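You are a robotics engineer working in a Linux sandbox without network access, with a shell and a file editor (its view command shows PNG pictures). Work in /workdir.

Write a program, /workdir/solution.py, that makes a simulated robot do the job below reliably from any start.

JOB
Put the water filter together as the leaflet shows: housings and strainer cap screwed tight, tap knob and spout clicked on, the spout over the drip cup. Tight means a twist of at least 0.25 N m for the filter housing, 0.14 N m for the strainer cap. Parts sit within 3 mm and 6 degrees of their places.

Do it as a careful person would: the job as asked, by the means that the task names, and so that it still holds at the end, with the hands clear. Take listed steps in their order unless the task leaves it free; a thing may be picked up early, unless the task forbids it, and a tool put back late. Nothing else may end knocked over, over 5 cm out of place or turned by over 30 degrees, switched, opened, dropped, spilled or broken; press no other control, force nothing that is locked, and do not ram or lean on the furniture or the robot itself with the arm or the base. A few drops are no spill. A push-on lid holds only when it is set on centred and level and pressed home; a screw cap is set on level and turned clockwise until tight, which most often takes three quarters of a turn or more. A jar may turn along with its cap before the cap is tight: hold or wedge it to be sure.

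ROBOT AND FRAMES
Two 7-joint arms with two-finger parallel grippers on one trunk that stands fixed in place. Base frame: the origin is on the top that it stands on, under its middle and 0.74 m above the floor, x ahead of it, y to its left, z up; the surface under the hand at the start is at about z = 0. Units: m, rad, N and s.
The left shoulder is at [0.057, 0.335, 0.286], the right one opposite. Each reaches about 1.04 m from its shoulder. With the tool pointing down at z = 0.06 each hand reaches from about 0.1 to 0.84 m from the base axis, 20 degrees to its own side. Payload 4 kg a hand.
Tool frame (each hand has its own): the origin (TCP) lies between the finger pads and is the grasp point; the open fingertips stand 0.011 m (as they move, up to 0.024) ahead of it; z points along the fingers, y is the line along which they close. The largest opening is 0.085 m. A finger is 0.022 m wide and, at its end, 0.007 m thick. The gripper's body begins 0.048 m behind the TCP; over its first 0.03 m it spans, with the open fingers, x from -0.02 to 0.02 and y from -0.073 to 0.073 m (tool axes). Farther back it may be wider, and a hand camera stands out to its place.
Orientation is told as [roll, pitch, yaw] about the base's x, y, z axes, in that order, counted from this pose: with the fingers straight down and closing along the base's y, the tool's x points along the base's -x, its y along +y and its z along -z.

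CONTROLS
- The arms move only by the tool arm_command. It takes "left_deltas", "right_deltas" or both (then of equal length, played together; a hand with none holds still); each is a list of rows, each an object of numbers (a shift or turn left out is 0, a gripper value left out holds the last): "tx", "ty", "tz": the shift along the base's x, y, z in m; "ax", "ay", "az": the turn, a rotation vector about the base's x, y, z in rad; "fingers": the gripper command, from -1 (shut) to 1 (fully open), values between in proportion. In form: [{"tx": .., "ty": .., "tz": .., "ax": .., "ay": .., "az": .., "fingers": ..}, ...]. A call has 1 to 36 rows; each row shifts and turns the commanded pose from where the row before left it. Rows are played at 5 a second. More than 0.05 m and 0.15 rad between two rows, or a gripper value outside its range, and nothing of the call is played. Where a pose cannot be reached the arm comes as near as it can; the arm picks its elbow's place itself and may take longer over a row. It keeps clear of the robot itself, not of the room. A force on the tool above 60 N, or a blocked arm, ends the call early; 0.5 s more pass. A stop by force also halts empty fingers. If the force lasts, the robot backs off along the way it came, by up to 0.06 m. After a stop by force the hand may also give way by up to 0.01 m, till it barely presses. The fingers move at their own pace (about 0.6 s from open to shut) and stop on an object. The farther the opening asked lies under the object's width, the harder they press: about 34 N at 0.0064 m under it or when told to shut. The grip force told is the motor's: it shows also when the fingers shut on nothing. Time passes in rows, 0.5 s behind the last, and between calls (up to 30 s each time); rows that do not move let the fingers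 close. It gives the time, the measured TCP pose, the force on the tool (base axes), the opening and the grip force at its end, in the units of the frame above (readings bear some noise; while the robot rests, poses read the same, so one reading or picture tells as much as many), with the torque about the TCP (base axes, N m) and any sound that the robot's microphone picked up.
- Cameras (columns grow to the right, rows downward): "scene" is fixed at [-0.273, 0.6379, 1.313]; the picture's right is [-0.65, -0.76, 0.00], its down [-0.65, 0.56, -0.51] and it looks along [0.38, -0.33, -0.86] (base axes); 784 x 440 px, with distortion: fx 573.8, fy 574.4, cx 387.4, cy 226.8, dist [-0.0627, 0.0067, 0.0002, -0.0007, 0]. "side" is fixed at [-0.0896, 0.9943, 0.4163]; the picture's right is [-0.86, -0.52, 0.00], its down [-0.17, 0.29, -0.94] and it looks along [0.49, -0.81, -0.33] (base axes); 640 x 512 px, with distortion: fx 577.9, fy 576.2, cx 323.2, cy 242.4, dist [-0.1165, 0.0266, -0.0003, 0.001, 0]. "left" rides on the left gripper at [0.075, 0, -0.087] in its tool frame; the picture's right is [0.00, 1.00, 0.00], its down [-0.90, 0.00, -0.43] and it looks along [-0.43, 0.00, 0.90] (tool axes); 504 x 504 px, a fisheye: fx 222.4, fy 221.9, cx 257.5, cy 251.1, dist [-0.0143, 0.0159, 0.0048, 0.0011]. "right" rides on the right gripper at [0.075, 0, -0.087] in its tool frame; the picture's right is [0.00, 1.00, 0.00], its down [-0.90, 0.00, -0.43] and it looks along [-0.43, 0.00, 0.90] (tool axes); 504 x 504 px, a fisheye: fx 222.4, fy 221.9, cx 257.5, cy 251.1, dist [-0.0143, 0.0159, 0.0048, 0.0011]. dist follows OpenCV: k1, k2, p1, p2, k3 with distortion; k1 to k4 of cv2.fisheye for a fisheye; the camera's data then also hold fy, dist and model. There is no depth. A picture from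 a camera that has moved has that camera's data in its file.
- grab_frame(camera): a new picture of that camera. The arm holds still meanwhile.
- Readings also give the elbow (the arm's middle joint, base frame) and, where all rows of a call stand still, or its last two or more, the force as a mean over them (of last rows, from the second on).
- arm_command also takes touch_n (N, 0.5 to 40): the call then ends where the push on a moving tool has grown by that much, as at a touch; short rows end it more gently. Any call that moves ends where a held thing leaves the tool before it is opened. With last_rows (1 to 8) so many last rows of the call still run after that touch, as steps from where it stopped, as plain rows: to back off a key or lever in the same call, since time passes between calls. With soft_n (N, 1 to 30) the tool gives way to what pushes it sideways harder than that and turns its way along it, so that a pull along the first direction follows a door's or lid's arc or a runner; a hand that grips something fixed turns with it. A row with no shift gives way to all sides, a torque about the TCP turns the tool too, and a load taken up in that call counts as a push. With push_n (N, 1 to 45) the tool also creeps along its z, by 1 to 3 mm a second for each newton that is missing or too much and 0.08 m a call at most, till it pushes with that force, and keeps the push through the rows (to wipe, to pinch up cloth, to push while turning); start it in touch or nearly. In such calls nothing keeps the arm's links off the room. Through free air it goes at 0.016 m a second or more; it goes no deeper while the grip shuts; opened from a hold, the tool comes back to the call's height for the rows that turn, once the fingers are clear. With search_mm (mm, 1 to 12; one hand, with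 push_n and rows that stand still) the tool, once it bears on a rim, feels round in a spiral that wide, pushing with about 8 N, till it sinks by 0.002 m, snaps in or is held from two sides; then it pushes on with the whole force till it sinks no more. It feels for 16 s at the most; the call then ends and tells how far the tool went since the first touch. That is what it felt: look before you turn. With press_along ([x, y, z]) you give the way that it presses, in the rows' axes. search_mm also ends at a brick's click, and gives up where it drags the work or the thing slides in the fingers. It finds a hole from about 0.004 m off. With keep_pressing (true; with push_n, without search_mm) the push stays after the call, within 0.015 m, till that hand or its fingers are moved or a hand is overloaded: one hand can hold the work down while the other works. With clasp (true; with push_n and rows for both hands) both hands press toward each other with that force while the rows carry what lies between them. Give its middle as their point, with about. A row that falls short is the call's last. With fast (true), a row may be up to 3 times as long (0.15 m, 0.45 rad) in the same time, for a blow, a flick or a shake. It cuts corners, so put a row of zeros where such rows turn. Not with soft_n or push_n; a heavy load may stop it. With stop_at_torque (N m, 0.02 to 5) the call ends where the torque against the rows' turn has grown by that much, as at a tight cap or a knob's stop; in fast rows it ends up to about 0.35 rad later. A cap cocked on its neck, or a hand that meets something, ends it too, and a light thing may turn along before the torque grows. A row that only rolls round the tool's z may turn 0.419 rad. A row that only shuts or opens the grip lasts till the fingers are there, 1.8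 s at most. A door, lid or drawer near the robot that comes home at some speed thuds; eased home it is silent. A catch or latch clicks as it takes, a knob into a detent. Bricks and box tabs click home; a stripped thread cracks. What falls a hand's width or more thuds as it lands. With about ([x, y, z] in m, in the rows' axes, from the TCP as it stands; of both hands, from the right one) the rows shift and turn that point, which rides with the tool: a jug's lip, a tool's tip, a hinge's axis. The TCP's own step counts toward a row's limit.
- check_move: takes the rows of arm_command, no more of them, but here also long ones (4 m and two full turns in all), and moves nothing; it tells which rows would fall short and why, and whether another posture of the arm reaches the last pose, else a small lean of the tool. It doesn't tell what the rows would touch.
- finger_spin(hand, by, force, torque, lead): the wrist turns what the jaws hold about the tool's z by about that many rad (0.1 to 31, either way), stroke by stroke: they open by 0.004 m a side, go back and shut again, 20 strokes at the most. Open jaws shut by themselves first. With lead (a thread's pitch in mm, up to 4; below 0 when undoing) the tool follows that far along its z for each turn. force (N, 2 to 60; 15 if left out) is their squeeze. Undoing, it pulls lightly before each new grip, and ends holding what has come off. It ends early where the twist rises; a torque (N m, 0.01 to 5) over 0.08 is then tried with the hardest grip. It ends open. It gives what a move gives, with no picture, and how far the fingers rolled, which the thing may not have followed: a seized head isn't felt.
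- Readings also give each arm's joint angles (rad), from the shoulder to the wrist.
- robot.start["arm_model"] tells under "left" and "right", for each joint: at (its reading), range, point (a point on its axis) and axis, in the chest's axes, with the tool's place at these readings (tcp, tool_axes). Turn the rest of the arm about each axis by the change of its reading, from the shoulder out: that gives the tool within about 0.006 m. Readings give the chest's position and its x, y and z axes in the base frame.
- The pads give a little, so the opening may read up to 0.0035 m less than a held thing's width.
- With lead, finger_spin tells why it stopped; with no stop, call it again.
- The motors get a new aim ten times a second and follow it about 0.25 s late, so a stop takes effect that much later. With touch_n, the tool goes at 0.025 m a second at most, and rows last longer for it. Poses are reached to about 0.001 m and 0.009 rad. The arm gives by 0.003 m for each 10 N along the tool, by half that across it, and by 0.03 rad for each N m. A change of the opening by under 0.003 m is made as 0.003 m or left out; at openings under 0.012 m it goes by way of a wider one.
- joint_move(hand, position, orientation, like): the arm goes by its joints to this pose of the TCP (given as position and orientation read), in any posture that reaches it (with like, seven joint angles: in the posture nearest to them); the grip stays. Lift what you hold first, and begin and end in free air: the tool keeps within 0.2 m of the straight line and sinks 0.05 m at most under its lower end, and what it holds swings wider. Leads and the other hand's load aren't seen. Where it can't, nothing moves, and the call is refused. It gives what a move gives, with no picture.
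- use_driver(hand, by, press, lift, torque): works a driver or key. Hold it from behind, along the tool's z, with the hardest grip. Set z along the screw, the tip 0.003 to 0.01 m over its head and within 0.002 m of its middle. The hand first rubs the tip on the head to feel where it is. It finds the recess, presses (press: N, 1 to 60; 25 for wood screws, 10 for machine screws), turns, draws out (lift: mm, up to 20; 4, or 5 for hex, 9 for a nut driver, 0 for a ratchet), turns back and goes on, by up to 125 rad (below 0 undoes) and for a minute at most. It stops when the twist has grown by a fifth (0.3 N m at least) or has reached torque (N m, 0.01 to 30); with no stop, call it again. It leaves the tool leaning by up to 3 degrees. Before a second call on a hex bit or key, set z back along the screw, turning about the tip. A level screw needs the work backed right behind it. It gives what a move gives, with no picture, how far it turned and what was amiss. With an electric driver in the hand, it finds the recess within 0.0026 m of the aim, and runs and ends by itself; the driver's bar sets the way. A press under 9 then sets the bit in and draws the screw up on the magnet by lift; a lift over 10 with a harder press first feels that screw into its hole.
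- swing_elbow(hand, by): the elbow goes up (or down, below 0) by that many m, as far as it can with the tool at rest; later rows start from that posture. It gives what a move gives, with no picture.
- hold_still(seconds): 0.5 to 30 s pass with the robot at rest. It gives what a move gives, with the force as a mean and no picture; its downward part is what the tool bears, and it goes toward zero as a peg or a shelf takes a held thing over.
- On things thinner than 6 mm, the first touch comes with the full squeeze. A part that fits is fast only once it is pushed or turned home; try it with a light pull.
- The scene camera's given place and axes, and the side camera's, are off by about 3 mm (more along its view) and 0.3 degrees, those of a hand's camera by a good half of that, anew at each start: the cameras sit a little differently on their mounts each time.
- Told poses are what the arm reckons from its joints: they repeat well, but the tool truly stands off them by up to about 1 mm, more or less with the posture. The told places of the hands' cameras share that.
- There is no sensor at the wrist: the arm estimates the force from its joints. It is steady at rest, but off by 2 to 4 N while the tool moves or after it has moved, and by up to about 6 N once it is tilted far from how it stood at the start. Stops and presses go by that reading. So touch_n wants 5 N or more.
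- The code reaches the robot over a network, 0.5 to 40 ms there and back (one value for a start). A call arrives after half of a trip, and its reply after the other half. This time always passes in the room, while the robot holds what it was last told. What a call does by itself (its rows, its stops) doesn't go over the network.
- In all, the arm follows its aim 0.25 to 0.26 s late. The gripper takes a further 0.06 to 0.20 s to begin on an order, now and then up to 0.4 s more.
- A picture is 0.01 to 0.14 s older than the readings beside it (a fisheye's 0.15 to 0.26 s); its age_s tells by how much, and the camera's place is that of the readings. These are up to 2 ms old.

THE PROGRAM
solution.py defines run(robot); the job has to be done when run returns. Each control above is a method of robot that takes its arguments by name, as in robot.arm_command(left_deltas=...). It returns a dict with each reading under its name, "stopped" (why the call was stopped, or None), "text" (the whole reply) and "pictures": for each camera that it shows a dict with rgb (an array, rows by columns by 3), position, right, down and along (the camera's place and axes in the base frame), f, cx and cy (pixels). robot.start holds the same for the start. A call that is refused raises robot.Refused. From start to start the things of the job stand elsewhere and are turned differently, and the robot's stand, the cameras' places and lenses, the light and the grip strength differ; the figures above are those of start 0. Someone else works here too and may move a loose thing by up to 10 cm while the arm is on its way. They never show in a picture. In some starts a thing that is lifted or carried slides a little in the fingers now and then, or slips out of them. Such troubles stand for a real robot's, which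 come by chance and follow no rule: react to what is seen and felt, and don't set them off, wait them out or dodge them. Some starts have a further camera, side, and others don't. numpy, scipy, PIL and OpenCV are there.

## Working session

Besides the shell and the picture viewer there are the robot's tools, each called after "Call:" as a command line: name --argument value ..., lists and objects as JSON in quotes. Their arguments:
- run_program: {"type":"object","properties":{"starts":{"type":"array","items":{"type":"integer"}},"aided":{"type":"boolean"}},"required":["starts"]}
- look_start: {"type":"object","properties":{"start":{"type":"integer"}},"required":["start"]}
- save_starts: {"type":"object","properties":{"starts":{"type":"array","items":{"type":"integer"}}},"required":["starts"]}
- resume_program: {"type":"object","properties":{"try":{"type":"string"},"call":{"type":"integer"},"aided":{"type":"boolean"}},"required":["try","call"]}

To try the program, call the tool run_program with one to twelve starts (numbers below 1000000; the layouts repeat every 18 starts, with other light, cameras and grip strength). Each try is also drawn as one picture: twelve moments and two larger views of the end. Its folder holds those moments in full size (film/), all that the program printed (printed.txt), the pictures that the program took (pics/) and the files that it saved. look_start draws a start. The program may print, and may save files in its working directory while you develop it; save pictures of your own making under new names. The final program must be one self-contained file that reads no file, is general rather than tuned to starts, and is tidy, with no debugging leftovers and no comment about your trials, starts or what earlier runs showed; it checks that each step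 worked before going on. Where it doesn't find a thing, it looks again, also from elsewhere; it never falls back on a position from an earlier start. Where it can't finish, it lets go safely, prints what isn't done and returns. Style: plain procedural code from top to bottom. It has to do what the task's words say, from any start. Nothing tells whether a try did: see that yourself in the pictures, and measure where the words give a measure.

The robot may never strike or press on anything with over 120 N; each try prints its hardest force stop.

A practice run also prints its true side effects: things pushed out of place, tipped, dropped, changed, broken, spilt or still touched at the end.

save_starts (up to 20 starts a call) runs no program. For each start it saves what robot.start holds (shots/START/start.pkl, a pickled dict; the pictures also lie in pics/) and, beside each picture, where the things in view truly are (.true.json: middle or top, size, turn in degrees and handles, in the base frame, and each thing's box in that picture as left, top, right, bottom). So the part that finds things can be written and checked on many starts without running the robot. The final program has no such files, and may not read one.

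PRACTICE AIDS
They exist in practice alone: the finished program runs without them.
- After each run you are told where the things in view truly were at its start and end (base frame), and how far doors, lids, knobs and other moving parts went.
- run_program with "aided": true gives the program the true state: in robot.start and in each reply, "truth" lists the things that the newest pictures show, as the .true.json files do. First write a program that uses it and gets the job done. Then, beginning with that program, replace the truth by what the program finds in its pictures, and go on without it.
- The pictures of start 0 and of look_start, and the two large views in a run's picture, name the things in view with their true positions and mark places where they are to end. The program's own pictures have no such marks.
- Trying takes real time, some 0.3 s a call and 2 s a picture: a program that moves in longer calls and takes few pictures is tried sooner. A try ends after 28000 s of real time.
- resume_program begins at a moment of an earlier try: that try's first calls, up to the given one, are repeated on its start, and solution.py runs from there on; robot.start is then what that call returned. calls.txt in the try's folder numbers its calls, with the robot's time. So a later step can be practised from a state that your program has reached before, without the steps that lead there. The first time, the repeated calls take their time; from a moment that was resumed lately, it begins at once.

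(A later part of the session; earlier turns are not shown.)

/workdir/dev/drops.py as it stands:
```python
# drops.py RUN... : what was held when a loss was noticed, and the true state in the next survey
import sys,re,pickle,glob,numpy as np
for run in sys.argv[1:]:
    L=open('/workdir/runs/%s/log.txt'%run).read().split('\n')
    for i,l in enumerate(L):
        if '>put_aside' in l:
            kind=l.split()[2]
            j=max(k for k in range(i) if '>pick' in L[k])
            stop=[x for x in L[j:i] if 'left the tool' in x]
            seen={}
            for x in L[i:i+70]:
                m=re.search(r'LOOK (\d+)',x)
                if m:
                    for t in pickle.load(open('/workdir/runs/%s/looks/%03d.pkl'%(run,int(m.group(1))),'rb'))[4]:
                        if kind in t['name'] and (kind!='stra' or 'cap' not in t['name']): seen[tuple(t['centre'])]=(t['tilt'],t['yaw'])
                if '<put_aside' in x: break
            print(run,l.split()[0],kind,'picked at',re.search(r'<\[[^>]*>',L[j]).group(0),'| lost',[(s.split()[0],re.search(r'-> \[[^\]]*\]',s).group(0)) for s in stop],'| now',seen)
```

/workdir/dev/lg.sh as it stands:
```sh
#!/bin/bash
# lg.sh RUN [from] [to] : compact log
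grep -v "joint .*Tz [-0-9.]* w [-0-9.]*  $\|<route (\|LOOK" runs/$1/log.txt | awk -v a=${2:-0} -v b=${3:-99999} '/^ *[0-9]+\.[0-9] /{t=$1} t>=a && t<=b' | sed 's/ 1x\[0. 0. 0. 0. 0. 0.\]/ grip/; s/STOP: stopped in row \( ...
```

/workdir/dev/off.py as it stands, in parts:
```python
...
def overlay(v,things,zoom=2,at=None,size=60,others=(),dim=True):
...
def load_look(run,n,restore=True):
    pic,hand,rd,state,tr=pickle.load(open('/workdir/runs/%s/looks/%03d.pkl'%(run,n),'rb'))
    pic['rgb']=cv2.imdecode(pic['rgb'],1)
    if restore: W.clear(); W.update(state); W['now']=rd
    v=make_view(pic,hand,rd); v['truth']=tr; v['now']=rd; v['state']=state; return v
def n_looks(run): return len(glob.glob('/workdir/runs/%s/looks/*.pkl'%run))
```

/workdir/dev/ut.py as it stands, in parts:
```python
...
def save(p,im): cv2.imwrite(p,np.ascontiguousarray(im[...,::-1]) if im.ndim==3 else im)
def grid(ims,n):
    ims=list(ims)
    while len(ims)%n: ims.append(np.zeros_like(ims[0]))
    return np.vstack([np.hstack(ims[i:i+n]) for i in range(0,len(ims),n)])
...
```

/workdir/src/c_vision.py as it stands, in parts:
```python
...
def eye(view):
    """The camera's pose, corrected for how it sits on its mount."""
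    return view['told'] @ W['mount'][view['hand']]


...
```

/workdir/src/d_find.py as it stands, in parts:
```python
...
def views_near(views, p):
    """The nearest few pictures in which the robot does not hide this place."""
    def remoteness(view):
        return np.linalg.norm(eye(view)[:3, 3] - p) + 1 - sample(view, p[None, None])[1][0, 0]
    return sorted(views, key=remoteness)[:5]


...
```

```bash
cd /workdir; ls runs | tail -30; for k in 0 1 3 4 5 6; do echo "=== $k"; grep -A22 "<survey" runs/020_start$k/log.txt | tail -24 | grep -v "tray\|leaf\|base@\|table\|<route\|joint\|LOOK" | cut -c1-110; grep "AFTER\|CLOSE" runs/020_start$k/log.txt; done
```

```text
013_start9
014_start12
015_start12
015_start30
015_start48
016_start12
016_start30
017_start12
018_start0
018_start12
018_start3
018_start5
019_start0
019_start12
019_start15
019_start2
019_start5
019_start8
020_start0
020_start1
020_start10
020_start11
020_start13
020_start14
020_start3
020_start4
020_start5
020_start6
020_start7
020_start9
=== 0
--
 396.0 <survey None 
          carb@[ 412. -249.   51.] err [-0.8  1.3 -1.2] tilt 0.0/0 m0.92
          mine@[400. 454.  51.] err [-0.1 -0.7 -0.7] tilt 0.0/0 m0.66
          ring@[ 232. -212.   14.] err [-0.4  1.4 -0.9] tilt 0.0/0 m0.83
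          ring@[250. 373.  14.] err [ 0.1 -0.4 -0.6] tilt 0.0/0 m0.66
          ring@[250. 460.  14.] err [ 0.3 -0.4 -0.7] tilt 0.0/0 m0.62
          hous@[ 382. -451.   25.] err [-0.6  2.5 -1.9] tilt 89.8/90 m0.68
          hous@[585. 381.  28.] err [-0.7 -0.7  1. ] tilt 89.3/90 m0.49
          cap@[169. 217.  15.] err [ 0.4  0.1 -0.2] tilt 0.0/0 m0.81
          knob@[288. 399.  19.] err [ 0.4 -0.1 -0.8] tilt 89.8/90 m0.78
          cup@[ 317. -146.   16.] err [-0.5  0.  -6.8] tilt 0.0/0 m0.73
          sedi@[409. 488.  52.] err [ 0.2 -1.1 -6.3] tilt 0.0/3 m0.60
          hous@[ 132. -289.   27.] err [ 0.5  2.5 -0.5] tilt 90.0/90 m0.66
          stra@[ 482. -183.   16.] err [ 6. -0.  7.] tilt 0.0/90 m0.60
          spou@[275. 433.  71.] err [ 42.7 377.6  60.7] tilt 2.0/94 m0.32
 396.0 CLOSE 40
 396.0 TRUE {'name': 'spout', 'centre': [0.232, 0.055, 0.01], 'size': [0.022, 0.097, 0.136], 'yaw': -36.0, 'ti
 327.4 AFTER 28
 396.0 CLOSE 40
=== 1
--
 468.8 <survey None 
          mine@[190. 547.  48.] err [-0.1  0.3 -0.5] tilt 0.0/0 m0.86
          knob@[ 334. -282.   15.] err [-0.6  0.9 -0.4] tilt 0.0/0 m0.76
          ring@[243. 365.  15.] err [-0.2  1.3 -0.3] tilt 0.0/0 m0.87
          ring@[247. 453.  15.] err [-0.7  0.9 -0.5] tilt 0.0/0 m0.87
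          sedi@[312. 389.  52.] err [-0.4  0.7 -0.3] tilt 0.0/0 m0.82
          hous@[ 152. -177.   26.] err [-0.5  0.3 -0.7] tilt 89.5/90 m0.68
          stra@[173. 455.   9.] err [0.  0.3 1.3] tilt 89.8/90 m0.60
          cup@[206. -57.  12.] err [-0.1  1.  -0.2] tilt 0.0/0 m0.88
          carb@[408. 379.  20.] err [-0.7  0.6 -1.3] tilt 89.8/90 m0.89
          spou@[ 274. -215.   11.] err [-2.6  1.3 -2.3] tilt 88.8/90 m0.59
          hous@[105. -15.  27.] err [-0.7  1.2 -0.1] tilt 89.9/90 m0.69
          hous@[580. 353.  28.] err [-0.   0.   0.7] tilt 89.6/90 m0.47
          cap@[256. 215.  18.] err [ 0.5  0.7 -0.1] tilt 90.0/89 m0.66
 468.8 CLOSE 50
 468.8 TRUE {'name': 'spout', 'centre': [0.277, -0.216, 0.013], 'size': [0.022, 0.097, 0.136], 'yaw': 58.0, 't
 330.4 AFTER 28
 468.8 CLOSE 50
=== 3
--
 520.7 <survey None 
          carb@[ 202. -227.   47.] err [ 0.1 -0.4 -1. ] tilt 0.0/0 m0.92
          mine@[ 174. -120.   47.] err [-0.1 -0.1 -0.8] tilt 0.0/0 m0.81
          ring@[242. 249.  14.] err [-0.1 -1.  -1. ] tilt 0.0/0 m0.83
          ring@[ 250. -416.   14.] err [-0.2 -1.  -0.7] tilt 0.0/0 m0.81
          hous@[384. 370.  26.] err [-0.3 -0.2 -0.8] tilt 89.7/90 m0.73
          hous@[ 311. -665.   28.] err [0.7 0.3 0.5] tilt 89.8/90 m0.69
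          knob@[ 236. -127.   11.] err [-0.  -0.4 -0. ] tilt 0.0/0 m0.70
          ring@[ 274. -527.    6.] err [ 0.8 -0.8 -0.5] tilt 0.0/0 m0.76
          sedi@[ 403. -414.   20.] err [ 0.4  0.  -0.9] tilt 89.8/90 m0.84
          hous@[300.  47.  26.] err [-0.4 -1.  -1.4] tilt 89.6/89 m0.80
          stra@[ 292. -531.   11.] err [1116.2 -114.5  742.2] tilt 89.9/90 m0.35
 520.7 CLOSE 48
 520.7 TRUE {'name': 'spout', 'centre': [0.279, -0.05, 0.029], 'size': [0.022, 0.097, 0.136], 'yaw': -61.0, 't
 373.6 AFTER 26
 520.7 CLOSE 48
=== 4
--
 411.4 <survey None 
          mine@[110. -32.  47.] err [ 1.6  0.3 -0.6] tilt 0.0/0 m0.75
          ring@[192. 160.  14.] err [ 1.1 -0.4 -0.8] tilt 0.0/0 m0.84
          ring@[195. 246.  14.] err [-0.1 -0.4 -0.9] tilt 0.0/0 m0.82
          ring@[ 178. -502.   14.] err [ 3.  -0.2 -0.8] tilt 0.0/0 m0.78
          sedi@[285. 172.  51.] err [ 0.6  0.2 -0.6] tilt 0.0/0 m0.73
          hous@[ 360. -540.   29.] err [ 2.7  0.3 -1.6] tilt 88.9/90 m0.62
          hous@[328. 222.  30.] err [ 0.2  0.1 -1.3] tilt 89.8/90 m0.63
          carb@[445. 141.  47.] err [ 0.5  1.6 -0.7] tilt 0.0/0 m0.91
          knob@[ 87. -79.  11.] err [ 2.   0.1 -0.1] tilt 0.0/0 m0.84
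          cap@[177. 329.  17.] err [-0.7 -0.8 -1.2] tilt 89.9/90 m0.80
          hous@[231. 356.  26.] err [-0.9 -1.  -0.7] tilt 89.7/90 m0.69
          stra@[176. 200.  13.] err [-7.8 -0.2  1.3] tilt 89.9/90 m0.53
          spou@[202.  96.  71.] err [-38.9 375.8  42.6] tilt 2.0/86 m0.37
          cup@[ 399. -268.   12.] err [ 2.3  1.5 -0.2] tilt 0.0/180 m0.43
 411.4 CLOSE 40
 411.4 TRUE {'name': 'spout', 'centre': [0.241, -0.28, 0.028], 'size': [0.022, 0.097, 0.136], 'yaw': -129.0, '
 342.2 AFTER 28
 411.4 CLOSE 40
=== 5
--
 406.5 <survey None 
          carb@[ 188. -337.   48.] err [ 0.6 -0.  -0.4] tilt 0.0/0 m0.89
          mine@[87. 29. 48.] err [ 0.2 -0.4 -0.5] tilt 0.0/0 m0.76
          ring@[249. 260.  15.] err [-0.7 -0.2 -0.3] tilt 0.0/0 m0.84
          ring@[ 259. -449.   15.] err [ 0.6  0.3 -0.4] tilt 0.0/0 m0.74
          sedi@[354. 217.  52.] err [ 0.   0.6 -0.3] tilt 0.0/0 m0.76
          hous@[152. -47.  27.] err [ 1.8 -3.2 -0.3] tilt 89.7/90 m0.51
          hous@[406. 225.  31.] err [-0.   0.2  0.4] tilt 89.9/90 m0.59
          knob@[ 325. -476.   15.] err [ 1.2  0.6 -0. ] tilt 0.0/0 m0.88
          ring@[353.  67.  10.] err [-0.4  0.3  0.5] tilt 0.0/16 m0.79
          cap@[ 196. -266.   15.] err [-0.1  0.6 -0. ] tilt 0.0/180 m0.74
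          cup@[ 166. -226.   12.] err [ 0.3  0.5 -0. ] tilt 0.0/0 m0.71
          hous@[233. -74.  27.] err [ 0.7 -0.2  0.4] tilt 89.7/89 m0.75
          stra@[211. 240.  11.] err [-1.6 -3.2 -3.5] tilt 89.9/100 m0.55
          spou@[266. 190.  71.] err [-80.5 251.8   5.6] tilt 2.0/98 m0.29
 406.5 CLOSE 38
 406.5 TRUE {'name': 'spout', 'centre': [0.346, -0.062, 0.065], 'size': [0.022, 0.097, 0.136], 'yaw': 56.0, 't
 342.3 AFTER 26
 406.5 CLOSE 38
=== 6
--
 406.3 <survey None 
          carb@[ 266. -495.   52.] err [-1.3 -0.1 -0.5] tilt 0.0/0 m0.92
          mine@[430. 119.  51.] err [-0.4 -0.7 -0.6] tilt 0.0/0 m0.80
          ring@[248. 168.  14.] err [ 0.4 -0.7 -0.6] tilt 0.0/0 m0.80
          ring@[ 248. -415.   14.] err [-1.5 -0.1 -0.5] tilt 0.0/0 m0.79
          hous@[306.   3.  27.] err [-0.2  0.   0. ] tilt 89.1/90 m0.66
          hous@[408. 372.  26.] err [ 0.2 -0.8 -0.5] tilt 89.8/90 m0.63
          knob@[438. 209.  20.] err [-0.7 -1.7 -0.4] tilt 89.8/90 m0.82
          cap@[ 443. -343.   18.] err [-1.6 -0.9 -0.5] tilt 89.9/90 m0.79
          cup@[ 560. -535.   12.] err [-1.6  0.3 -0. ] tilt 0.0/0 m0.75
          sedi@[217.  33.  17.] err [-0.8 -0.4 -0.1] tilt 90.0/90 m0.87
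          hous@[271. 218.  31.] err [ 0.2 -0.8 -0.3] tilt 89.8/90 m0.68
          stra@[369. -70.  16.] err [ 2.7 -5.9  7. ] tilt 0.0/90 m0.57
          ring@[249. 263.  15.] err [-0.5  4.5 -5.4] tilt 0.0/23 m0.52
          spou@[250. 194.  71.] err [-24.6 785.4  59.6] tilt 2.0/90 m0.35
 406.3 CLOSE 38
 406.3 TRUE {'name': 'spout', 'centre': [0.275, -0.591, 0.011], 'size': [0.022, 0.097, 0.136], 'yaw': 10.0, 't
 337.5 AFTER 26
 406.3 CLOSE 38
```

```bash
cd /workdir; cat dev/t2.py dev/sv.py dev/t9.py; grep "TRUE" runs/020_start0/log.txt; cat dev/all.txt | head -40
```

```text
# offline survey on the recorded 12-view surveys
__name__='x'; exec(open('/workdir/dev/off.py').read())
np.set_printoptions(precision=1,suppress=True,linewidth=200)
def centre(t): return carry(t['pose'],[(0,0,.029)])[0] if t['kind']=='base' else carry(t['pose'],[(-.037,0,.068)])[0] if t['kind']=='spout' else t['pose'][:3,3]
LOOKOUTS[1:]=[]
worst={}
for k in [int(a) for a in sys.argv[1:]] or range(18):
    setup(k); V=views_of(k); it=iter(V); W.update(things=[],gone=[],hand='left',table=None)
    width=lambda h:0; travel=lambda h,T:True; look=lambda h:next(it)
    t0=time.time(); survey(); s='#%d %.0fs'%(k,time.time()-t0); tr=truth(k)
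    for t in W['things']:
        same=[u for u in tr if NAME.get(u['name'],u['name'])==t['kind']]
        if t['kind'] in('rails','leaflet','tray') or not same: continue
        u=min(same,key=lambda u:np.linalg.norm(centre(t)-u['centre'])); e=(centre(t)-u['centre'])*1000; tl=np.degrees(np.arccos(min(1,abs(t['pose'][2,2]))))
        bad=np.linalg.norm(e)>3.5 or abs(tl-u['tilt'])>5
        if t['kind']=='housing' and u['centre'][2]<.029 and t['pose'][:3,2]@true_pose(u)['pose'][:3,2]<.9: s+=' FLIP'
        if bad: s+=' BAD %s %s tilt %.0f/%d m%.2f'%(t['kind'],e,tl,u['tilt'],t['match'])
        else: worst.setdefault(t['kind'],[]).append(t['match'])
    print(s,'missing',[kd for kd in SEARCH_ORDER if missing(kd)],'trays',len(things_of('tray')),flush=True)
for kd,m in worst.items(): print(kd,np.sort(m)[:4]*100,np.median(m).round(2))
import sys,pickle,glob,json; sys.path.insert(0,'/workdir/dev')
from ut import *
def survey(k):
    return pickle.load(open(glob.glob('/workdir/runs/01[23]_start%d/e.pkl'%k)[0],'rb'))['survey']
def truth(k):
    T={}
    for a in survey(k):
        for t in a[2]: T[(t['name'],round(t['centre'][0],2),round(t['centre'][1],2))]=t
    return list(T.values())
exec(open('/workdir/dev/off.py').read())
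np.set_printoptions(precision=2,suppress=True,linewidth=200)
def world(k):
    setup(k); _,_,W['table']=pickle.load(open('/tmp/big%d.pkl'%k,'rb')); W['things']=[true_pose(t) for t in truth(k)]; W['failed']=[]; W['hand']='left'
    # thin out duplicates
    T=[]
    for t in W['things']:
        if not any(u['kind']==t['kind'] and apart(u['pose'],t['pose'])<.02 for u in T): T.append(t)
    W['things']=T
    for kind in ('tray','leaflet'):
        if len(things_of(kind))<1+(kind=='tray'):
            W['things']=[t for t in W['things'] if t['kind']!=kind]+[t for t in pickle.load(open('/tmp/big%d.pkl'%k,'rb'))[0] if t['kind']==kind]
    for r in things_of('ring'):
        r['pose'][2,3]=.0145
        tr=min(things_of('tray'),key=lambda t:apart(t['pose'],r['pose'])); W['things'].append(dict(kind='rails',pose=pose((*r['pose'][:2,3],0),tr['pose'][:3,:3])))
if __name__=='__main__':
  for k in [int(a) for a in sys.argv[1:]] or range(18):
    world(k); base=things_of('base')[0]; s='#%d'%k; t0=time.time()
    for kind,name,seat in STEPS:
        thing=[t for t in things_of(kind) if 'seat' not in t][0]; goal=base['pose']@seat
        for n in range(3):
            p=plan_move(thing,goal)
            if p is None: s+=' %s:NONE'%kind[:3]; break
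            _,hand,T,w,spot=p; W['hand']=hand
            c=rate(hand,thing,T,lift_of(kind,thing['pose']))
            s+=' %s:%s%.0f/%.1f'%(kind[:3],hand[0],np.degrees(np.arccos(-T[2,2])),c)
            if spot is None: break
            s+='>'; thing['pose']=spot
        thing['pose']=goal; thing['seat']=seat
    print(s,'%.0fs'%(time.time()-t0))
 396.0 TRUE {'name': 'spout', 'centre': [0.232, 0.055, 0.01], 'size': [0.022, 0.097, 0.136], 'yaw': -36.0, 'tilt': 94, 'foot_top_z': [-0.007, 0.026]}
 434.0 TRUE {'name': 'strainer cap', 'centre': [0.169, 0.217, 0.015], 'size': [0.036, 0.036, 0.03], 'yaw': 72.0, 'tilt': 0, 'foot_top_z': [0.0, 0.03]}
 447.2 TRUE {'name': 'tap knob', 'centre': [0.288, 0.399, 0.02], 'size': [0.032, 0.032, 0.022], 'yaw': 95.0, 'tilt': 90, 'foot_top_z': [-0.003, 0.043]}
 459.9 TRUE {'name': 'drip cup', 'centre': [0.317, -0.146, 0.023], 'size': [0.048, 0.048, 0.024], 'yaw': 171.0, 'tilt': 0, 'foot_top_z': [0.011, 0.035]}
---- 0 ['scene', 'right', 'left', 'side'] [0.4159, 0.627, 0.2651] [0.3731, 0.0481, 0.3561] [-0.273   0.6379  1.313 ] [0.0001, 0.0, 0.2857]
   carbon cartridge [0.413, -0.25, 0.052] [0.034, 0.034, 0.095] 2.0 0 
   drip cup [0.55, -0.222, 0.012] [0.048, 0.048, 0.024] 90.0 0 
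   filter housing [0.138, 0.477, 0.027] [0.054, 0.054, 0.106] -111.0 90 
   filter housing [0.383, -0.453, 0.027] [0.054, 0.054, 0.106] -33.0 90 
   filter housing [0.586, 0.382, 0.027] [0.054, 0.054, 0.106] -34.0 90 
   mesh strainer [0.392, 0.526, 0.016] [0.017, 0.017, 0.032] -93.0 0 
   mineral cartridge [0.4, 0.455, 0.052] [0.034, 0.034, 0.095] -56.0 0 
   sealing ring [0.228, -0.208, 0.015] [0.055, 0.055, 0.005] -85.0 0 
   sealing ring [0.25, 0.372, 0.015] [0.055, 0.055, 0.005] -90.0 0 
   sealing ring [0.25, 0.46, 0.015] [0.055, 0.055, 0.005] -90.0 0 
   sediment cartridge [0.382, 0.346, 0.052] [0.034, 0.034, 0.095] -55.0 0 
   spout [0.389, -0.31, 0.071] [0.022, 0.097, 0.136] -85.0 2 
   strainer cap [0.179, 0.16, 0.015] [0.036, 0.036, 0.03] 72.0 0 
   tap knob [0.366, -0.262, 0.015] [0.032, 0.032, 0.022] 9.0 0 
   water filter base [0.334, 0.061, 0.029] [0.335, 0.155, 0.058] -79.0 0 
   water filter leaflet [0.603, 0.064, 0.133] [0.42, 0.193, 0.265] -89.0 0 
---- 1 ['scene', 'right', 'left', 'side'] [0.4528, 0.6006, 0.2971] [0.3735, 0.0451, 0.2934] [0.1367 0.8823 0.8269] [0.0, -0.0001, 0.2859]
   carbon cartridge [0.285, -0.382, 0.052] [0.034, 0.034, 0.095] 104.0 0 
   drip cup [0.176, -0.005, 0.012] [0.048, 0.048, 0.024] -17.0 0 
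   filter housing [0.153, -0.177, 0.027] [0.054, 0.054, 0.106] -89.0 90 
   filter housing [0.295, 0.579, 0.027] [0.054, 0.054, 0.106] 141.0 90 
   filter housing [0.58, 0.353, 0.027] [0.054, 0.054, 0.106] 75.0 90 
   mesh strainer [0.173, 0.455, 0.008] [0.017, 0.017, 0.032] -114.0 90 
   mineral cartridge [0.19, 0.547, 0.048] [0.034, 0.034, 0.095] 38.0 0 
   sealing ring [0.243, 0.364, 0.015] [0.055, 0.055, 0.005] -93.0 0 
   sealing ring [0.248, 0.452, 0.015] [0.055, 0.055, 0.005] -93.0 0 
   sealing ring [0.256, -0.239, 0.015] [0.055, 0.055, 0.005] -89.0 0 
   sediment cartridge [0.312, 0.388, 0.052] [0.034, 0.034, 0.095] 48.0 0 
   spout [0.411, -0.351, 0.071] [0.022, 0.097, 0.136] -89.0 2 
   strainer cap [0.176, 0.138, 0.015] [0.036, 0.036, 0.03] -67.0 0 
   tap knob [0.328, -0.282, 0.015] [0.032, 0.032, 0.022] 17.0 0 
   water filter base [0.35, 0.067, 0.029] [0.335, 0.155, 0.058] -92.0 0 
   water filter leaflet [0.592, 0.06, 0.133] [0.42, 0.193, 0.265] -90.0 0 
---- 2 ['scene', 'right', 'left', 'side'] [0.4285, 0.4079, 0.3538] [0.3759, -0.0093, 0.2799] [0.2551 1.0178 0.9449] [0.0002, -0.0001, 0.2859]
   carbon cartridge [0.261, -0.502, 0.052] [0.034, 0.034, 0.095] 32.0 0 
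   drip cup [0.159, -0.601, 0.012] [0.048, 0.048, 0.024] -8.0 0 
   filter housing [0.174, -0.223, 0.027] [0.054, 0.054, 0.106] 111.0 90 
   filter housing [0.199, -0.027, 0.027] [0.054, 0.054, 0.106] -103.0 90 
   filter housing [0.533, 0.216, 0.027] [0.054, 0.054, 0.106] -101.0 90 
```

```bash
cd /workdir; for k in 7 9 10 11 13 14; do echo "=== $k"; grep -A22 "<survey" runs/020_start$k/log.txt | tail -24 | grep -v "tray\|leaf\|base@\|table\|<route\|joint\|LOOK\|TRUE" | awk '{e=$0} /err/{print}' | cut -c1-110 | grep -v "err \[ *-\?[0-2]\.[0-9]\? *-\?[0-2]\.[0-9]\? *-\?[0-2]\.[0-9]\? *\] tilt \(0.0/0\|89\.[0-9]/90\|90.0/90\)"; grep "AFTER\|CLOSE" runs/020_start$k/log.txt|tr '\n' ' '; echo; done; for k in 0 1 3 4 5 6 7 9 10 11 13 14; do echo $k $(grep "TRUE" runs/020_start$k/log.txt | sed "s/.*'name': '\([a-z ]*\)', 'centre': \(\[[^]]*\]\).*'tilt': \([0-9]*\).*/\1 \2 \3;/"); done
```

```text
=== 7
          cap@[ 392. -219.   15.] err [ 0.2 -0.4 -0.3] tilt 0.0/180 m0.66
          stra@[489.   8.  16.] err [-1.7 -6.6  8. ] tilt 0.0/90 m0.62
          spou@[259. 345.  71.] err [-187.   178.8   59.6] tilt 2.0/89 m0.32
          cup@[ 494. -261.   12.] err [ 3.1  0.2 -6.9] tilt 0.0/20 m0.49
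 439.3 AFTER 40  507.2 CLOSE 52 
=== 9
          stra@[ 423. -211.    6.] err [-0.7  8.9 -1.8] tilt 89.9/90 m0.64
          spou@[ 240. -430.   71.] err [ -39.8 -351.    37.7] tilt 2.0/63 m0.31
 335.7 AFTER 29  477.1 CLOSE 51 
=== 10
          spou@[306. 247.  13.] err [-2.9  0.7 -3.4] tilt 86.9/96 m0.55
          cup@[ 389. -388.   16.] err [ 1.5 -1.4 -4.6] tilt 0.0/12 m0.65
          hous@[335. 104.  31.] err [ 0.1  0.2 -3.1] tilt 89.6/94 m0.61
          carb@[ 260. -633.   20.] err [-0.1  0.9 -4.4] tilt 87.0/100 m0.69
          stra@[ 371. -128.   52.] err [0.8 1.  0. ] tilt 0.0/180 m0.50
 504.0 AFTER 50  650.9 CLOSE 72 
=== 11
          ring@[ 148. -102.    3.] err [-0.1  0.1 -0.4] tilt 0.0/180 m0.84
          mine@[440. -88.  17.] err [  5.5  -2.7 -19.5] tilt 90.0/61 m0.38
          spou@[405. -28.  67.] err [-35.5 122.7  33.7] tilt 2.0/114 m0.32
 346.6 AFTER 26  493.7 CLOSE 48 
=== 13
          carb@[ 470. -145.   23.] err [ 0.2 -0.7 -2.5] tilt 88.2/79 m0.71
          knob@[269. 175.  15.] err [-0.5  0.8  0.1] tilt 0.0/180 m0.79
          spou@[ 401. -499.   15.] err [ 3.  -1.   0.9] tilt 88.6/94 m0.54
          stra@[ 327. -564.   20.] err [ 5.5 -1.9  7. ] tilt 0.0/90 m0.60
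          ring@[ 444. -638.   11.] err [ 1.1 -5.6 -2.4] tilt 0.0/23 m0.45
 338.2 AFTER 29  475.3 CLOSE 51 
=== 14
          stra@[207.  48.  20.] err [5.6 3.9 8. ] tilt 0.0/90 m0.63
          knob@[ 433. -325.   11.] err [2.  0.2 0.1] tilt 0.0/180 m0.62
          ring@[ 428. -433.   10.] err [1.8 0.2 1.3] tilt 0.0/13 m0.69
          spou@[169. 155.   7.] err [-21.5 177.   -7.7] tilt 87.0/99 m0.32
          cup@[248. 359.  12.] err [-0.  -0.5 -0.2] tilt 0.0/180 m0.42
 337.3 AFTER 27  475.0 CLOSE 49 
0 spout [0.232, 0.055, 0.01] 94; strainer cap [0.169, 0.217, 0.015] 0; tap knob [0.288, 0.399, 0.02] 90; drip cup [0.317, -0.146, 0.023] 0;
1 spout [0.277, -0.216, 0.013] 90; strainer cap [0.255, 0.214, 0.018] 89; tap knob [0.335, -0.283, 0.015] 0; drip cup [0.206, -0.058, 0.012] 0;
3 spout [0.279, -0.05, 0.029] 98; strainer cap [-0.279, 2.428, -0.722] 90; tap knob [0.236, -0.127, 0.011] 0; drip cup [0.711, 0.197, 0.024] 90;
4 spout [0.241, -0.28, 0.028] 86; strainer cap [0.178, 0.33, 0.018] 90; tap knob [0.085, -0.079, 0.011] 0; drip cup [0.397, -0.269, 0.012] 180;
5 spout [0.346, -0.062, 0.065] 98; strainer cap [0.196, -0.267, 0.015] 180; tap knob [0.324, -0.477, 0.015] 0; drip cup [0.166, -0.227, 0.012] 0;
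6 spout [0.275, -0.591, 0.011] 90; strainer cap [0.445, -0.342, 0.018] 90; tap knob [0.439, 0.211, 0.02] 90; drip cup [0.562, -0.535, 0.012] 0;
7 spout [0.446, 0.166, 0.011] 89; strainer cap [0.392, -0.219, 0.015] 180; tap knob [0.419, -0.039, 0.016] 90; drip cup [0.491, -0.261, 0.019] 20;
9 spout [0.28, -0.079, 0.033] 63; strainer cap [0.124, -0.138, 0.015] 0; tap knob [0.339, -0.472, 0.015] 0; drip cup [0.351, -0.555, 0.028] 90;
10 spout [0.309, 0.246, 0.016] 96; strainer cap [0.475, -0.191, 0.015] 0; tap knob [0.215, -0.105, 0.047] 0; drip cup [0.387, -0.387, 0.021] 12;
11 spout [0.44, -0.151, 0.033] 114; strainer cap [0.392, 0.101, 0.019] 0; tap knob [0.319, -0.014, 0.052] 90; drip cup [0.107, -0.551, 0.012] 0;
13 spout [0.398, -0.498, 0.014] 94; strainer cap [0.539, 0.076, 0.015] 0; tap knob [0.269, 0.174, 0.015] 180; drip cup [0.407, -0.256, 0.06] 90;
14 spout [0.19, -0.022, 0.015] 99; strainer cap [0.372, 0.012, 0.019] 0; tap knob [0.431, -0.325, 0.011] 180; drip cup [0.248, 0.36, 0.012] 180;
```

```bash
cd /workdir; cat > dev/sp.py <<'EOF'
# sp.py name RUN... : crops around a true thing in the post-drop survey looks and close looks
__name__='x'; exec(open('/workdir/dev/off.py').read())
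import re
def marks(run):
    L=open('/workdir/runs/%s/log.txt'%run).read()
    return int(re.search(r'AFTER (\d+)',L).group(1)),int(re.search(r'CLOSE (\d+)',L).group(1))
if len(sys.argv)>2:
  name=sys.argv[1]; ims=[]
  for k in sys.argv[2:]:
    run='020_start'+k; a,c=marks(run); V=[load_look(run,i) for i in list(range(a,a+12))+list(range(c,n_looks(run)))]
    tr=[t for v in V for t in v['truth'] if t['name']==name]
    if not tr: continue
    p=np.array(tr[0]['centre'])
    near=views_near(V[:12],p)[:3]+views_near(V[12:],p)[:2]
    for v in near:
        d=np.linalg.norm(eye(v)[:3,3]-p); s=int(min(250,222*float(__import__('os').environ.get('S',.09))/d)); ims.append(cv2.resize(overlay(v,[],1,p,s,dim=False),(300,300),interpolation=cv2.INTER_CUBIC))
  save('/workdir/dev/a.png',grid(ims,5))
EOF
python dev/sp.py spout 0 4 6 7 14
```

```text
(no output)
```

View /workdir/dev/a.png

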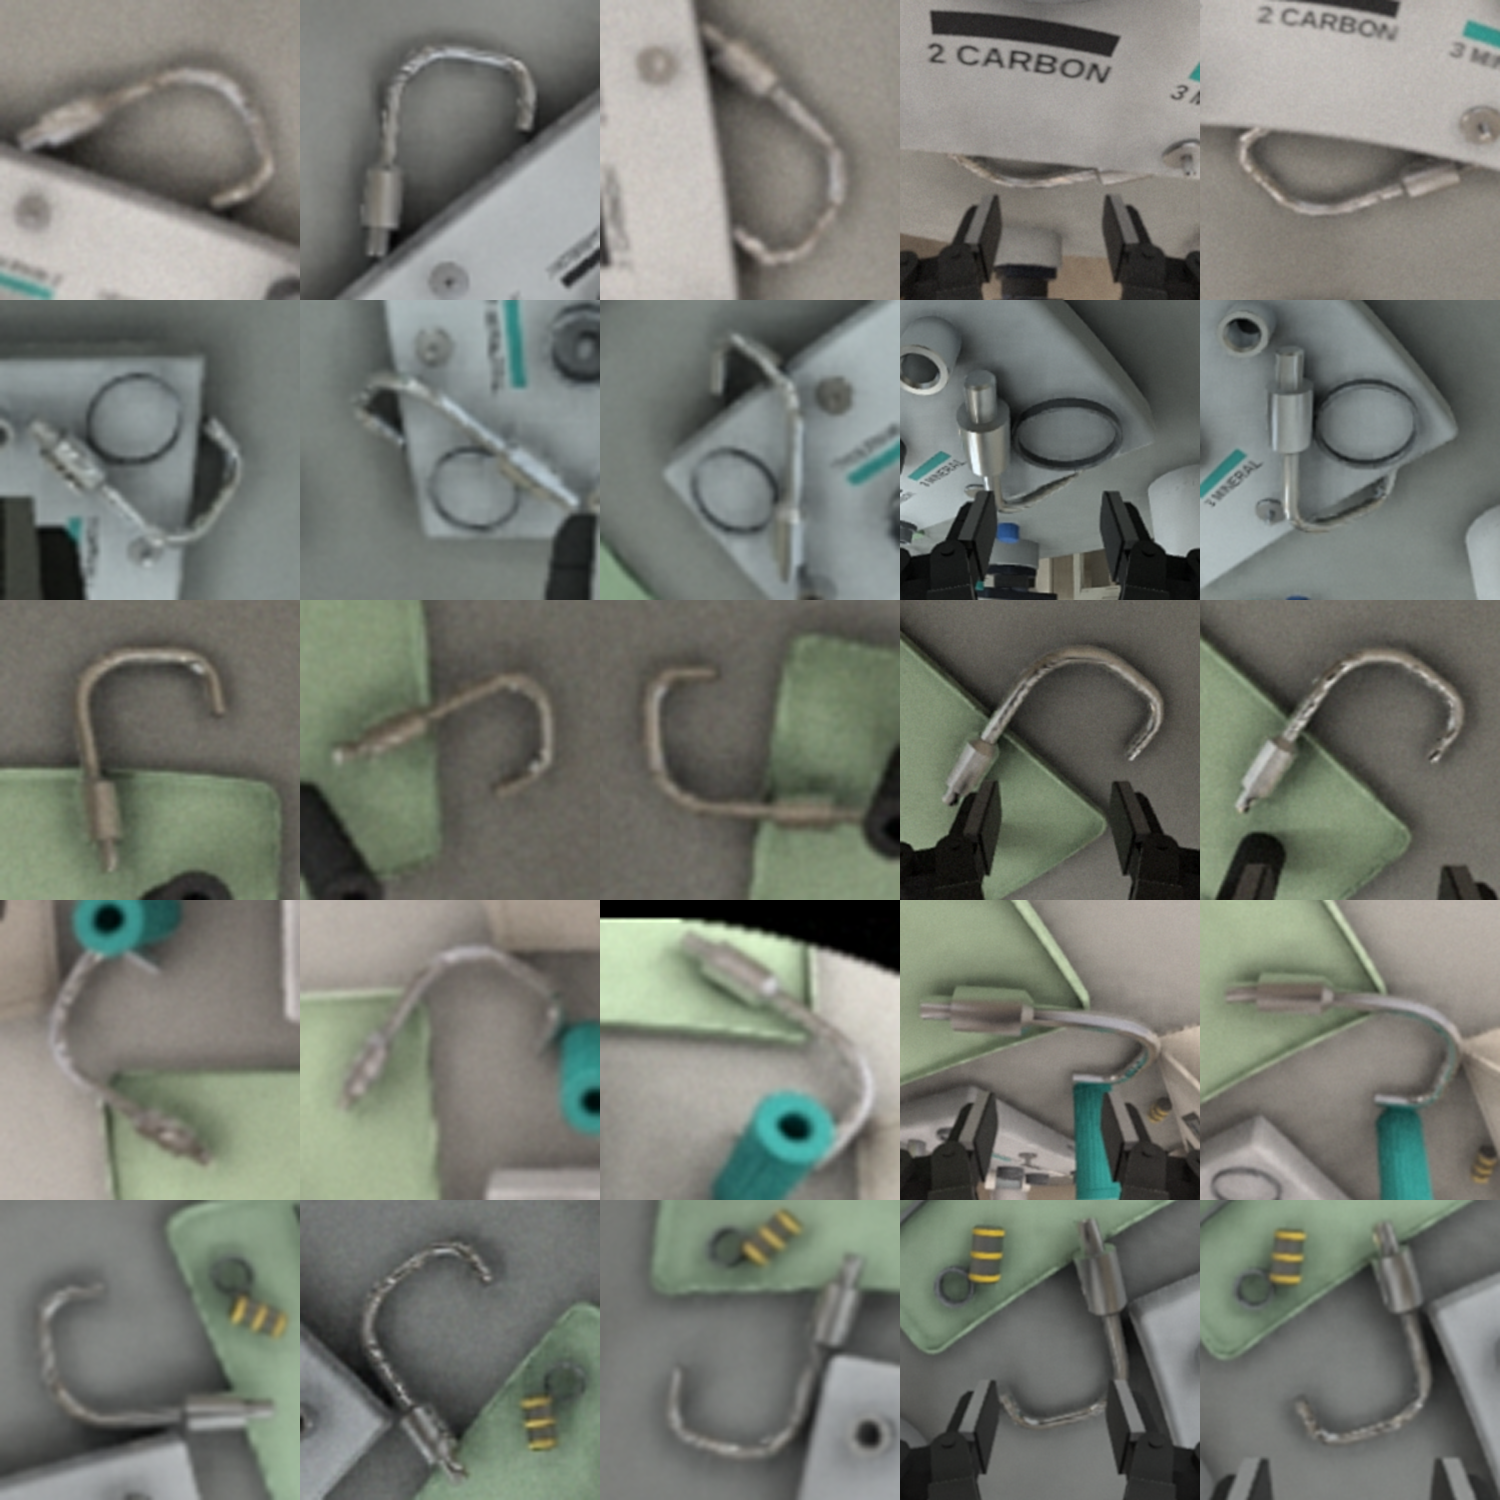

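```bash
cd /workdir; python dev/drops.py 019_start2 019_start12 018_start12 018_start0 018_start3 018_start5 2>&1 | cut -c1-330; for r in 019_start2 019_start12; do grep -c ">pick" runs/$r/log.txt; done; grep -n "left the tool" runs/01[6-9]*/log.txt runs/020*/log.txt | cut -c1-220
```

```text
019_start2 334.5 carb picked at <[ 261.6 -504.1   98. ] 10deg> | lost [('334.5', '-> [ 264.1 -504.6  243.4]')] | now {(0.302, -0.533, 0.021): (90, 45.0)}
019_start2 444.2 carb picked at <[ 345.6 -573.6   35.1] 44deg> | lost [('441.5', '-> [ 347.8 -574.7   55.4]')] | now {(0.301, -0.526, 0.021): (90, 38.0)}
019_start2 1532.5 cup picked at <[ 160.1 -605.4   32. ] 10deg> | lost [('1532.5', '-> [ 202.3 -582.7  182. ]')] | now {(0.192, -0.587, 0.019): (21, 28.0)}
019_start2 1632.9 cup picked at <[ 189.1 -593.2   32. ] 10deg> | lost [('1632.9', '-> [ 303.8 -474.2  183.1]')] | now {(0.296, -0.477, 0.016): (0, 57.0)}
019_start2 1778.6 spou picked at <[ 435.1 -528.5  116. ] 2deg> | lost [('1778.6', '-> [ 439.1 -367.8  262.6]')] | now {(0.378, -0.362, 0.017): (97, 91.0), (0.342, -0.471, 0.011): (0, -90.0)}
019_start12 138.7 ring picked at <[256.5 234.4  35.5] 8deg> | lost [('138.7', '-> [252.  231.6 173.5]')] | now {(0.249, 0.264, 0.015): (0, -86.0), (0.25, 0.172, 0.015): (0, -90.0), (0.214, -0.469, 0.015): (0, -80.0)}
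019_start12 305.7 ring picked at <[ 219.4 -498.5   34.8] 16deg> | lost [('302.9', '-> [ 213.3 -499.9   48.8]')] | now {(0.249, 0.264, 0.015): (0, -86.0), (0.375, -0.02, 0.039): (0, -174.0), (0.214, -0.467, 0.015): (0, -84.0)}
019_start12 694.0 hous picked at <[ 182.7 -241.3   37. ] 44deg> | lost [] | now {(0.562, 0.169, 0.027): (90, 74.0), (0.166, -0.057, 0.027): (90, 143.0), (0.172, -0.299, 0.174): (90, 166.0), (0.172, -0.297, 0.056): (90, 150.0)}
019_start12 733.0 hous picked at <[ 182.7 -241.3   37. ] 44deg> | lost [('733.0', '-> [ 179.4 -239.7  126. ]')] | now {(0.562, 0.169, 0.027): (90, 74.0), (0.166, -0.057, 0.027): (90, 143.0), (0.207, -0.306, 0.027): (90, -7.0)}
019_start12 1544.0 stra picked at <[ 88.5 103.6  47.2] 0deg> | lost [('1544.0', '-> [276.7  65.7 196.2]')] | now {(0.274, 0.073, 0.016): (0, 101.0)}
20
17
runs/019_start12/log.txt:93: 138.7   #62 arm_c r 6x[ -0.1  -0.6 112.8   0.    0.    0. ]  -> [252.  231.6 173.5] F [ 0.6 -1.   0.5] Tz -0.16 w 0.0 STOP: stopped in row 6 (right hand): the held thing left the tool; the co
runs/019_start12/log.txt:234: 302.9   #153 arm_c r 5x[-0.1  0.1 23.8 -0.   0.2 -0. ] {'touch_n': 12} -> [ 213.3 -499.9   48.8] F [ 0.2 -0.4 -0.9] Tz -0.07 w 0.0 STOP: stopped in row 3 (right hand): the held thing left th
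runs/019_start12/log.txt:690: 733.0   #440 arm_c l 7x[ -0.3  -0.1 123.1   0.    0.    0. ]  -> [ 179.4 -239.7  126. ] F [ 0.2  0.5 -1.6] Tz -0.01 w 43.9 STOP: stopped in row 4 (left hand): the held thing left the tool; t
runs/019_start12/log.txt:1220:1544.0   #856 joint r   -> [276.7  65.7 196.2] F [0.1 0.7 0.6] Tz 0.19 w 7.9 STOP: stopped (right hand): the held thing left the tool; the commanded pose is now the measured one HEARD thud
runs/019_start2/log.txt:278: 334.5   #186 arm_c r 7x[  0.5   0.  121.2   0.1  -0.1  -0. ]  -> [ 264.1 -504.6  243.4] F [-1.3 -1.8 -1.5] Tz -0.16 w 23.8 STOP: stopped in row 7 (right hand): the held thing left the tool; t
runs/019_start2/log.txt:373: 441.5   #246 arm_c r 5x[-0.4  0.2 24.5  0.   0.   0. ] {'touch_n': 12} -> [ 347.8 -574.7   55.4] F [-3.  -0.9 -3.2] Tz -0.40 w 21.5 STOP: stopped in row 4 (right hand): the held thing left th
runs/019_start2/log.txt:1129:1532.5   #821 joint r   -> [ 202.3 -582.7  182. ] F [-2.4 -2.3 -0.7] Tz 0.08 w 37.6 STOP: stopped (right hand): the held thing left the tool; the commanded pose is now the measured one HEARD 
runs/019_start2/log.txt:1216:1632.9   #876 joint r   -> [ 303.8 -474.2  183.1] F [-0.7 -2.3 -1.7] Tz 0.03 w 38.0 STOP: stopped (right hand): the held thing left the tool; the commanded pose is now the measured one HEARD 
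runs/019_start2/log.txt:1346:1778.6   #960 joint r   -> [ 439.1 -367.8  262.6] F [-0.8 -1.2  0.9] Tz 0.04 w 0.0 STOP: stopped (right hand): the held thing left the tool; the commanded pose is now the measured one HEARD t
runs/020_start11/log.txt:147: 224.7  #103 arm_c l 7x[  0.3   0.8 125.2  -0.    0.    0.1]  -> [ 113.1 -528.2  133.2] F [-1.4  1.3 -0.4] Tz 0.12 w 37.4 STOP: stopped in row 5 (left hand): the held thing left the tool; the
runs/020_start13/log.txt:79: 122.0 #51 joint r   -> [ 469.7 -488.4  289.5] F [ 1.8 -1.9  0.1] Tz -0.09 w 0.0 STOP: stopped (right hand): the held thing left the tool; the commanded pose is now the measured one HEARD thud
```

```bash
cd /workdir; grep -h ">find_again\|>find_base_again" runs/01[89]*/log.txt runs/020*/log.txt | wc -l; for f in runs/01[89]*/log.txt runs/020*/log.txt; do grep -H -B2 ">find_again\|>find_base_again" $f | grep "follow_parts\|follow_base\|sits\|find_" | cut -c6-170; done; W=170 dev/lg.sh 019_start8 | grep -n "plan_move None" | head
```

```text
20
018_start12/log.txt- 157.3   <follow_base True base@[ 341. -140.   29.] err [-1.1 -0.3  0.2] tilt 0.1/0 yaw -90.1/-90.0 m0.60 
018_start12/log.txt- 157.3  <sits (False,view) ring@[374. -21.  38.] err [-2.1 -0.8 -9.5] tilt 0.0/15 m0.62 
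018_start12/log.txt: 157.3  >find_again ring right view
018_start12/log.txt- 679.3   <follow_base True base@[ 340. -140.   29.] err [-2.2 -0.1  0. ] tilt 0.1/0 yaw -90.3/-90.0 m0.57 
018_start12/log.txt- 679.3  <sits (False,view) ring@[374. -21.  38.] err [-3.  -1.6 -0.5] tilt 0.0/0 m0.67 
018_start12/log.txt: 679.3  >find_again ring right view
018_start12/log.txt-1029.1   <follow_base True base@[ 341. -141.   29.] err [-1.3 -1.1 -0.1] tilt 0.1/0 yaw -90.0/-90.0 m0.64 
018_start12/log.txt-1029.1  <sits (False,view) ring@[372. -21.  38.] err [-5.2 -1.8 -1. ] tilt 0.0/0 m0.55 
018_start12/log.txt:1029.1  >find_again ring right view
018_start5/log.txt- 243.4   <follow_base True base@[ 343. -138.   29.] err [0.6 2.1 0.1] tilt 0.1/0 yaw -90.2/-90.0 m0.75 
018_start5/log.txt- 243.4  <sits (False,view) cup@[ 304. -268.   48.] err [-0.1  0.9 -0.1] tilt 0.0/0 m0.82 
018_start5/log.txt: 243.4  >find_again cup left view
019_start0/log.txt- 209.1   <sits False ring@[345. 187.  38.] err [0.2 2.1 0.1] tilt 0.1/0 m0.64 
019_start0/log.txt: 209.1  >find_again ring right
019_start12/log.txt- 980.7  <follow_base False base@[ 345. -139.   30.] err [-31.9 -28.3   0.9] tilt 0.1/0 yaw -89.7/-102.0 m0.08 
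019_start12/log.txt: 980.7  >find_base_again left
019_start15/log.txt- 863.8   <follow_parts hous hous@[400.   0.  53.] err [8. 9. 0.] tilt 0.0/0 m0.56 
019_start15/log.txt: 864.6   >find_again hous left
019_start15/log.txt-1091.4   <follow_base False base@[ 305. -155.   29.] err [ 1.1 -0.2  0.2] tilt 0.0/0 yaw -56.4/-57.0 m0.38 
019_start15/log.txt:1092.6   >find_base_again right
019_start15/log.txt-1126.4   <follow_base False base@[ 305. -155.   29.] err [ 1.  -0.4  0.1] tilt 0.0/0 yaw -56.7/-57.0 m0.40 
019_start15/log.txt:1127.7   >find_base_again right
019_start2/log.txt-1192.5  <follow_base False base@[ 346. -133.   30.] err [-14.7  10.3   0.7] tilt 0.0/0 yaw -88.9/-89.0 m0.18 
019_start2/log.txt:1192.5  >find_base_again right
019_start5/log.txt- 741.9   <follow_parts hous hous@[156. -60.  27.] err [ 10.9 -81.9   0.3] tilt 89.6/90 m0.75 
019_start5/log.txt: 743.1   >find_again hous left
019_start8/log.txt- 426.4   <follow_parts hous hous@[397. 433.  28.] err [-0.1 -0.4  1.2] tilt 89.9/90 m0.77 
019_start8/log.txt: 427.2   >find_again hous left
020_start0/log.txt- 151.7  <follow_parts cap cap@[178. 162.  15.] err [  9.  -55.2  -0.1] tilt 0.0/0 m0.73 
020_start0/log.txt: 153.1  >find_again cap left
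020_start1/log.txt- 201.1  <follow_parts cup cup@[175.  -4.  12.] err [-32.5  42.9  -0.1] tilt 0.0/0 m0.81 
020_start1/log.txt: 202.7  >find_again cup right
020_start10/log.txt- 276.7  <follow_parts ring ring@[250. 172.  14.] err [-38.8 -48.9   7.3] tilt 0.0/0 m0.84 
020_start10/log.txt: 277.4  >find_again ring right
020_start13/log.txt- 140.4  <follow_parts cap cap@[517. 145.  15.] err [-22.3  68.7  -0. ] tilt 0.0/0 m0.84 
020_start13/log.txt: 141.8  >find_again cap left
020_start14/log.txt- 139.9  <follow_parts stra cap@[374.  11.  19.] err [ 1.8 -0.7 -0.1] tilt 0.0/0 m0.60 
020_start14/log.txt: 140.8  >find_again stra right
020_start4/log.txt- 320.5  <follow_parts hous hous@[322. 256.  29.] err [-5.6 34.  -1.6] tilt 89.7/90 m0.67 
020_start4/log.txt: 321.4  >find_again hous right
020_start7/log.txt- 267.7  <follow_parts hous ring@[251. 272.  14.] err [ 1.2 -0.3 -0.7] tilt 0.0/0 m0.86 
020_start7/log.txt: 268.6  >find_again hous right
020_start9/log.txt- 142.9  <follow_parts cap cap@[ 173. -160.   15.] err [ 49.4 -21.7  -0.1] tilt 0.0/0 m0.83 
020_start9/log.txt: 144.3  >find_again cap right
228: 414.5 <plan_move None [cpu 3.5]
237: 447.0 <plan_move None [cpu 3.6]
314: 614.9 <plan_move None [cpu 4.0]
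391: 786.9 <plan_move None [cpu 3.9]
415: 856.7 <plan_move None [cpu 3.9]
437: 931.9 <plan_move None [cpu 3.8]
```

```bash
cd /workdir; ls runs/019_start8 runs/019_start8/film | head -30; grep -A14 "^---- 8 " dev/all.txt | tail -14;  grep -A20 "<survey" runs/019_start8/log.txt | tail -21 | cut -c1-120
```

```text
runs/019_start8:
calls.txt
film
film.png
log.txt
looks
pics
printed.txt
solution.py

runs/019_start8/film:
00_0s.png
01_35s.png
02_69s.png
03_141s.png
04_178s.png
05_230s.png
06_291s.png
07_370s.png
08_457s.png
09_639s.png
10_796s.png
11_944s.png
   carbon cartridge [0.548, -0.328, 0.048] [0.034, 0.034, 0.095] -166.0 0 
   drip cup [0.149, -0.263, 0.012] [0.048, 0.048, 0.024] 48.0 0 
   filter housing [0.397, 0.433, 0.027] [0.054, 0.054, 0.106] 0.0 90 
   filter housing [0.409, -0.394, 0.031] [0.054, 0.054, 0.106] -88.0 90 
   filter housing [0.424, 0.292, 0.031] [0.054, 0.054, 0.106] -178.0 90 
   mesh strainer [0.297, 0.201, 0.02] [0.017, 0.017, 0.032] 171.0 0 
   mineral cartridge [0.602, 0.31, 0.048] [0.034, 0.034, 0.095] 40.0 0 
   sealing ring [0.25, -0.315, 0.015] [0.055, 0.055, 0.005] -90.0 0 
   sealing ring [0.25, 0.272, 0.015] [0.055, 0.055, 0.005] -90.0 0 
   sealing ring [0.25, 0.36, 0.015] [0.055, 0.055, 0.005] -90.0 0 
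   sediment cartridge [0.348, 0.297, 0.052] [0.034, 0.034, 0.095] -104.0 0 
   spout [0.403, -0.43, 0.071] [0.022, 0.097, 0.136] -90.0 2 
   strainer cap [0.2, -0.11, 0.015] [0.036, 0.036, 0.03] 86.0 0 
   tap knob [0.342, -0.332, 0.015] [0.032, 0.032, 0.022] -74.0 0 
 931.9  <survey None 
          leaf@[503.1 -42.7   0.5] tilt 0 m0.58
          base@[353. -10.  29.] err [0.7 0.2 0. ] tilt 0.0/0 yaw -91.2/-91.0 m0.67
          carb@[388.  30.  84.] err [-0.4 -0.5 -0.5] tilt 0.0/0 m0.82
          mine@[386. -50.  84.] err [-0.1  1.5 -0.5] tilt 0.0/0 m0.72
          knob@[ 342. -330.   15.] err [-0.3  1.5 -0.1] tilt 0.0/0 m0.78
          ring@[386. -50.  39.] err [-1.1 -0.5 -0.5] tilt 0.0/0 m0.83
          ring@[389. 109.  39.] err [ 1.3  0.5 -0.5] tilt 0.0/0 m0.83
          ring@[388.  29.  39.] err [ 0.6  0.5 -0.5] tilt 0.0/0 m0.85
          spou@[ 403. -429.   70.] err [-0.4  1.4 -0.9] tilt 2.0/2 m0.50
          cap@[ 201. -109.   15.] err [ 1.3  0.6 -0. ] tilt 0.0/0 m0.78
          cup@[ 149. -263.   12.] err [-0.4 -0.1 -0.1] tilt 0.0/0 m0.71
          sedi@[389. 109.  84.] err [ 1.3 -0.5 -0.5] tilt 0.0/0 m0.78
          hous@[389. 109.  94.] err [1.3 0.5 0. ] tilt 0.0/0 m0.60
          hous@[ 409. -392.   32.] err [-0.2  2.2  0.7] tilt 89.6/90 m0.57
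          stra@[297. 201.  20.] err [-0.3  0.4  0. ] tilt 0.0/0 m0.47
          hous@[388.  30.  94.] err [0.6 0.5 0. ] tilt 0.0/0 m0.61
          tray@[340.7 288.9  -0.2] tilt 0 m0.51
          tray@[ 340.7 -369.4   -0.2] tilt 0 m0.49
 table [ -95. -715.  720.  580.] [cpu 2.4]
 931.9  <plan_move None  [cpu 3.8]
```

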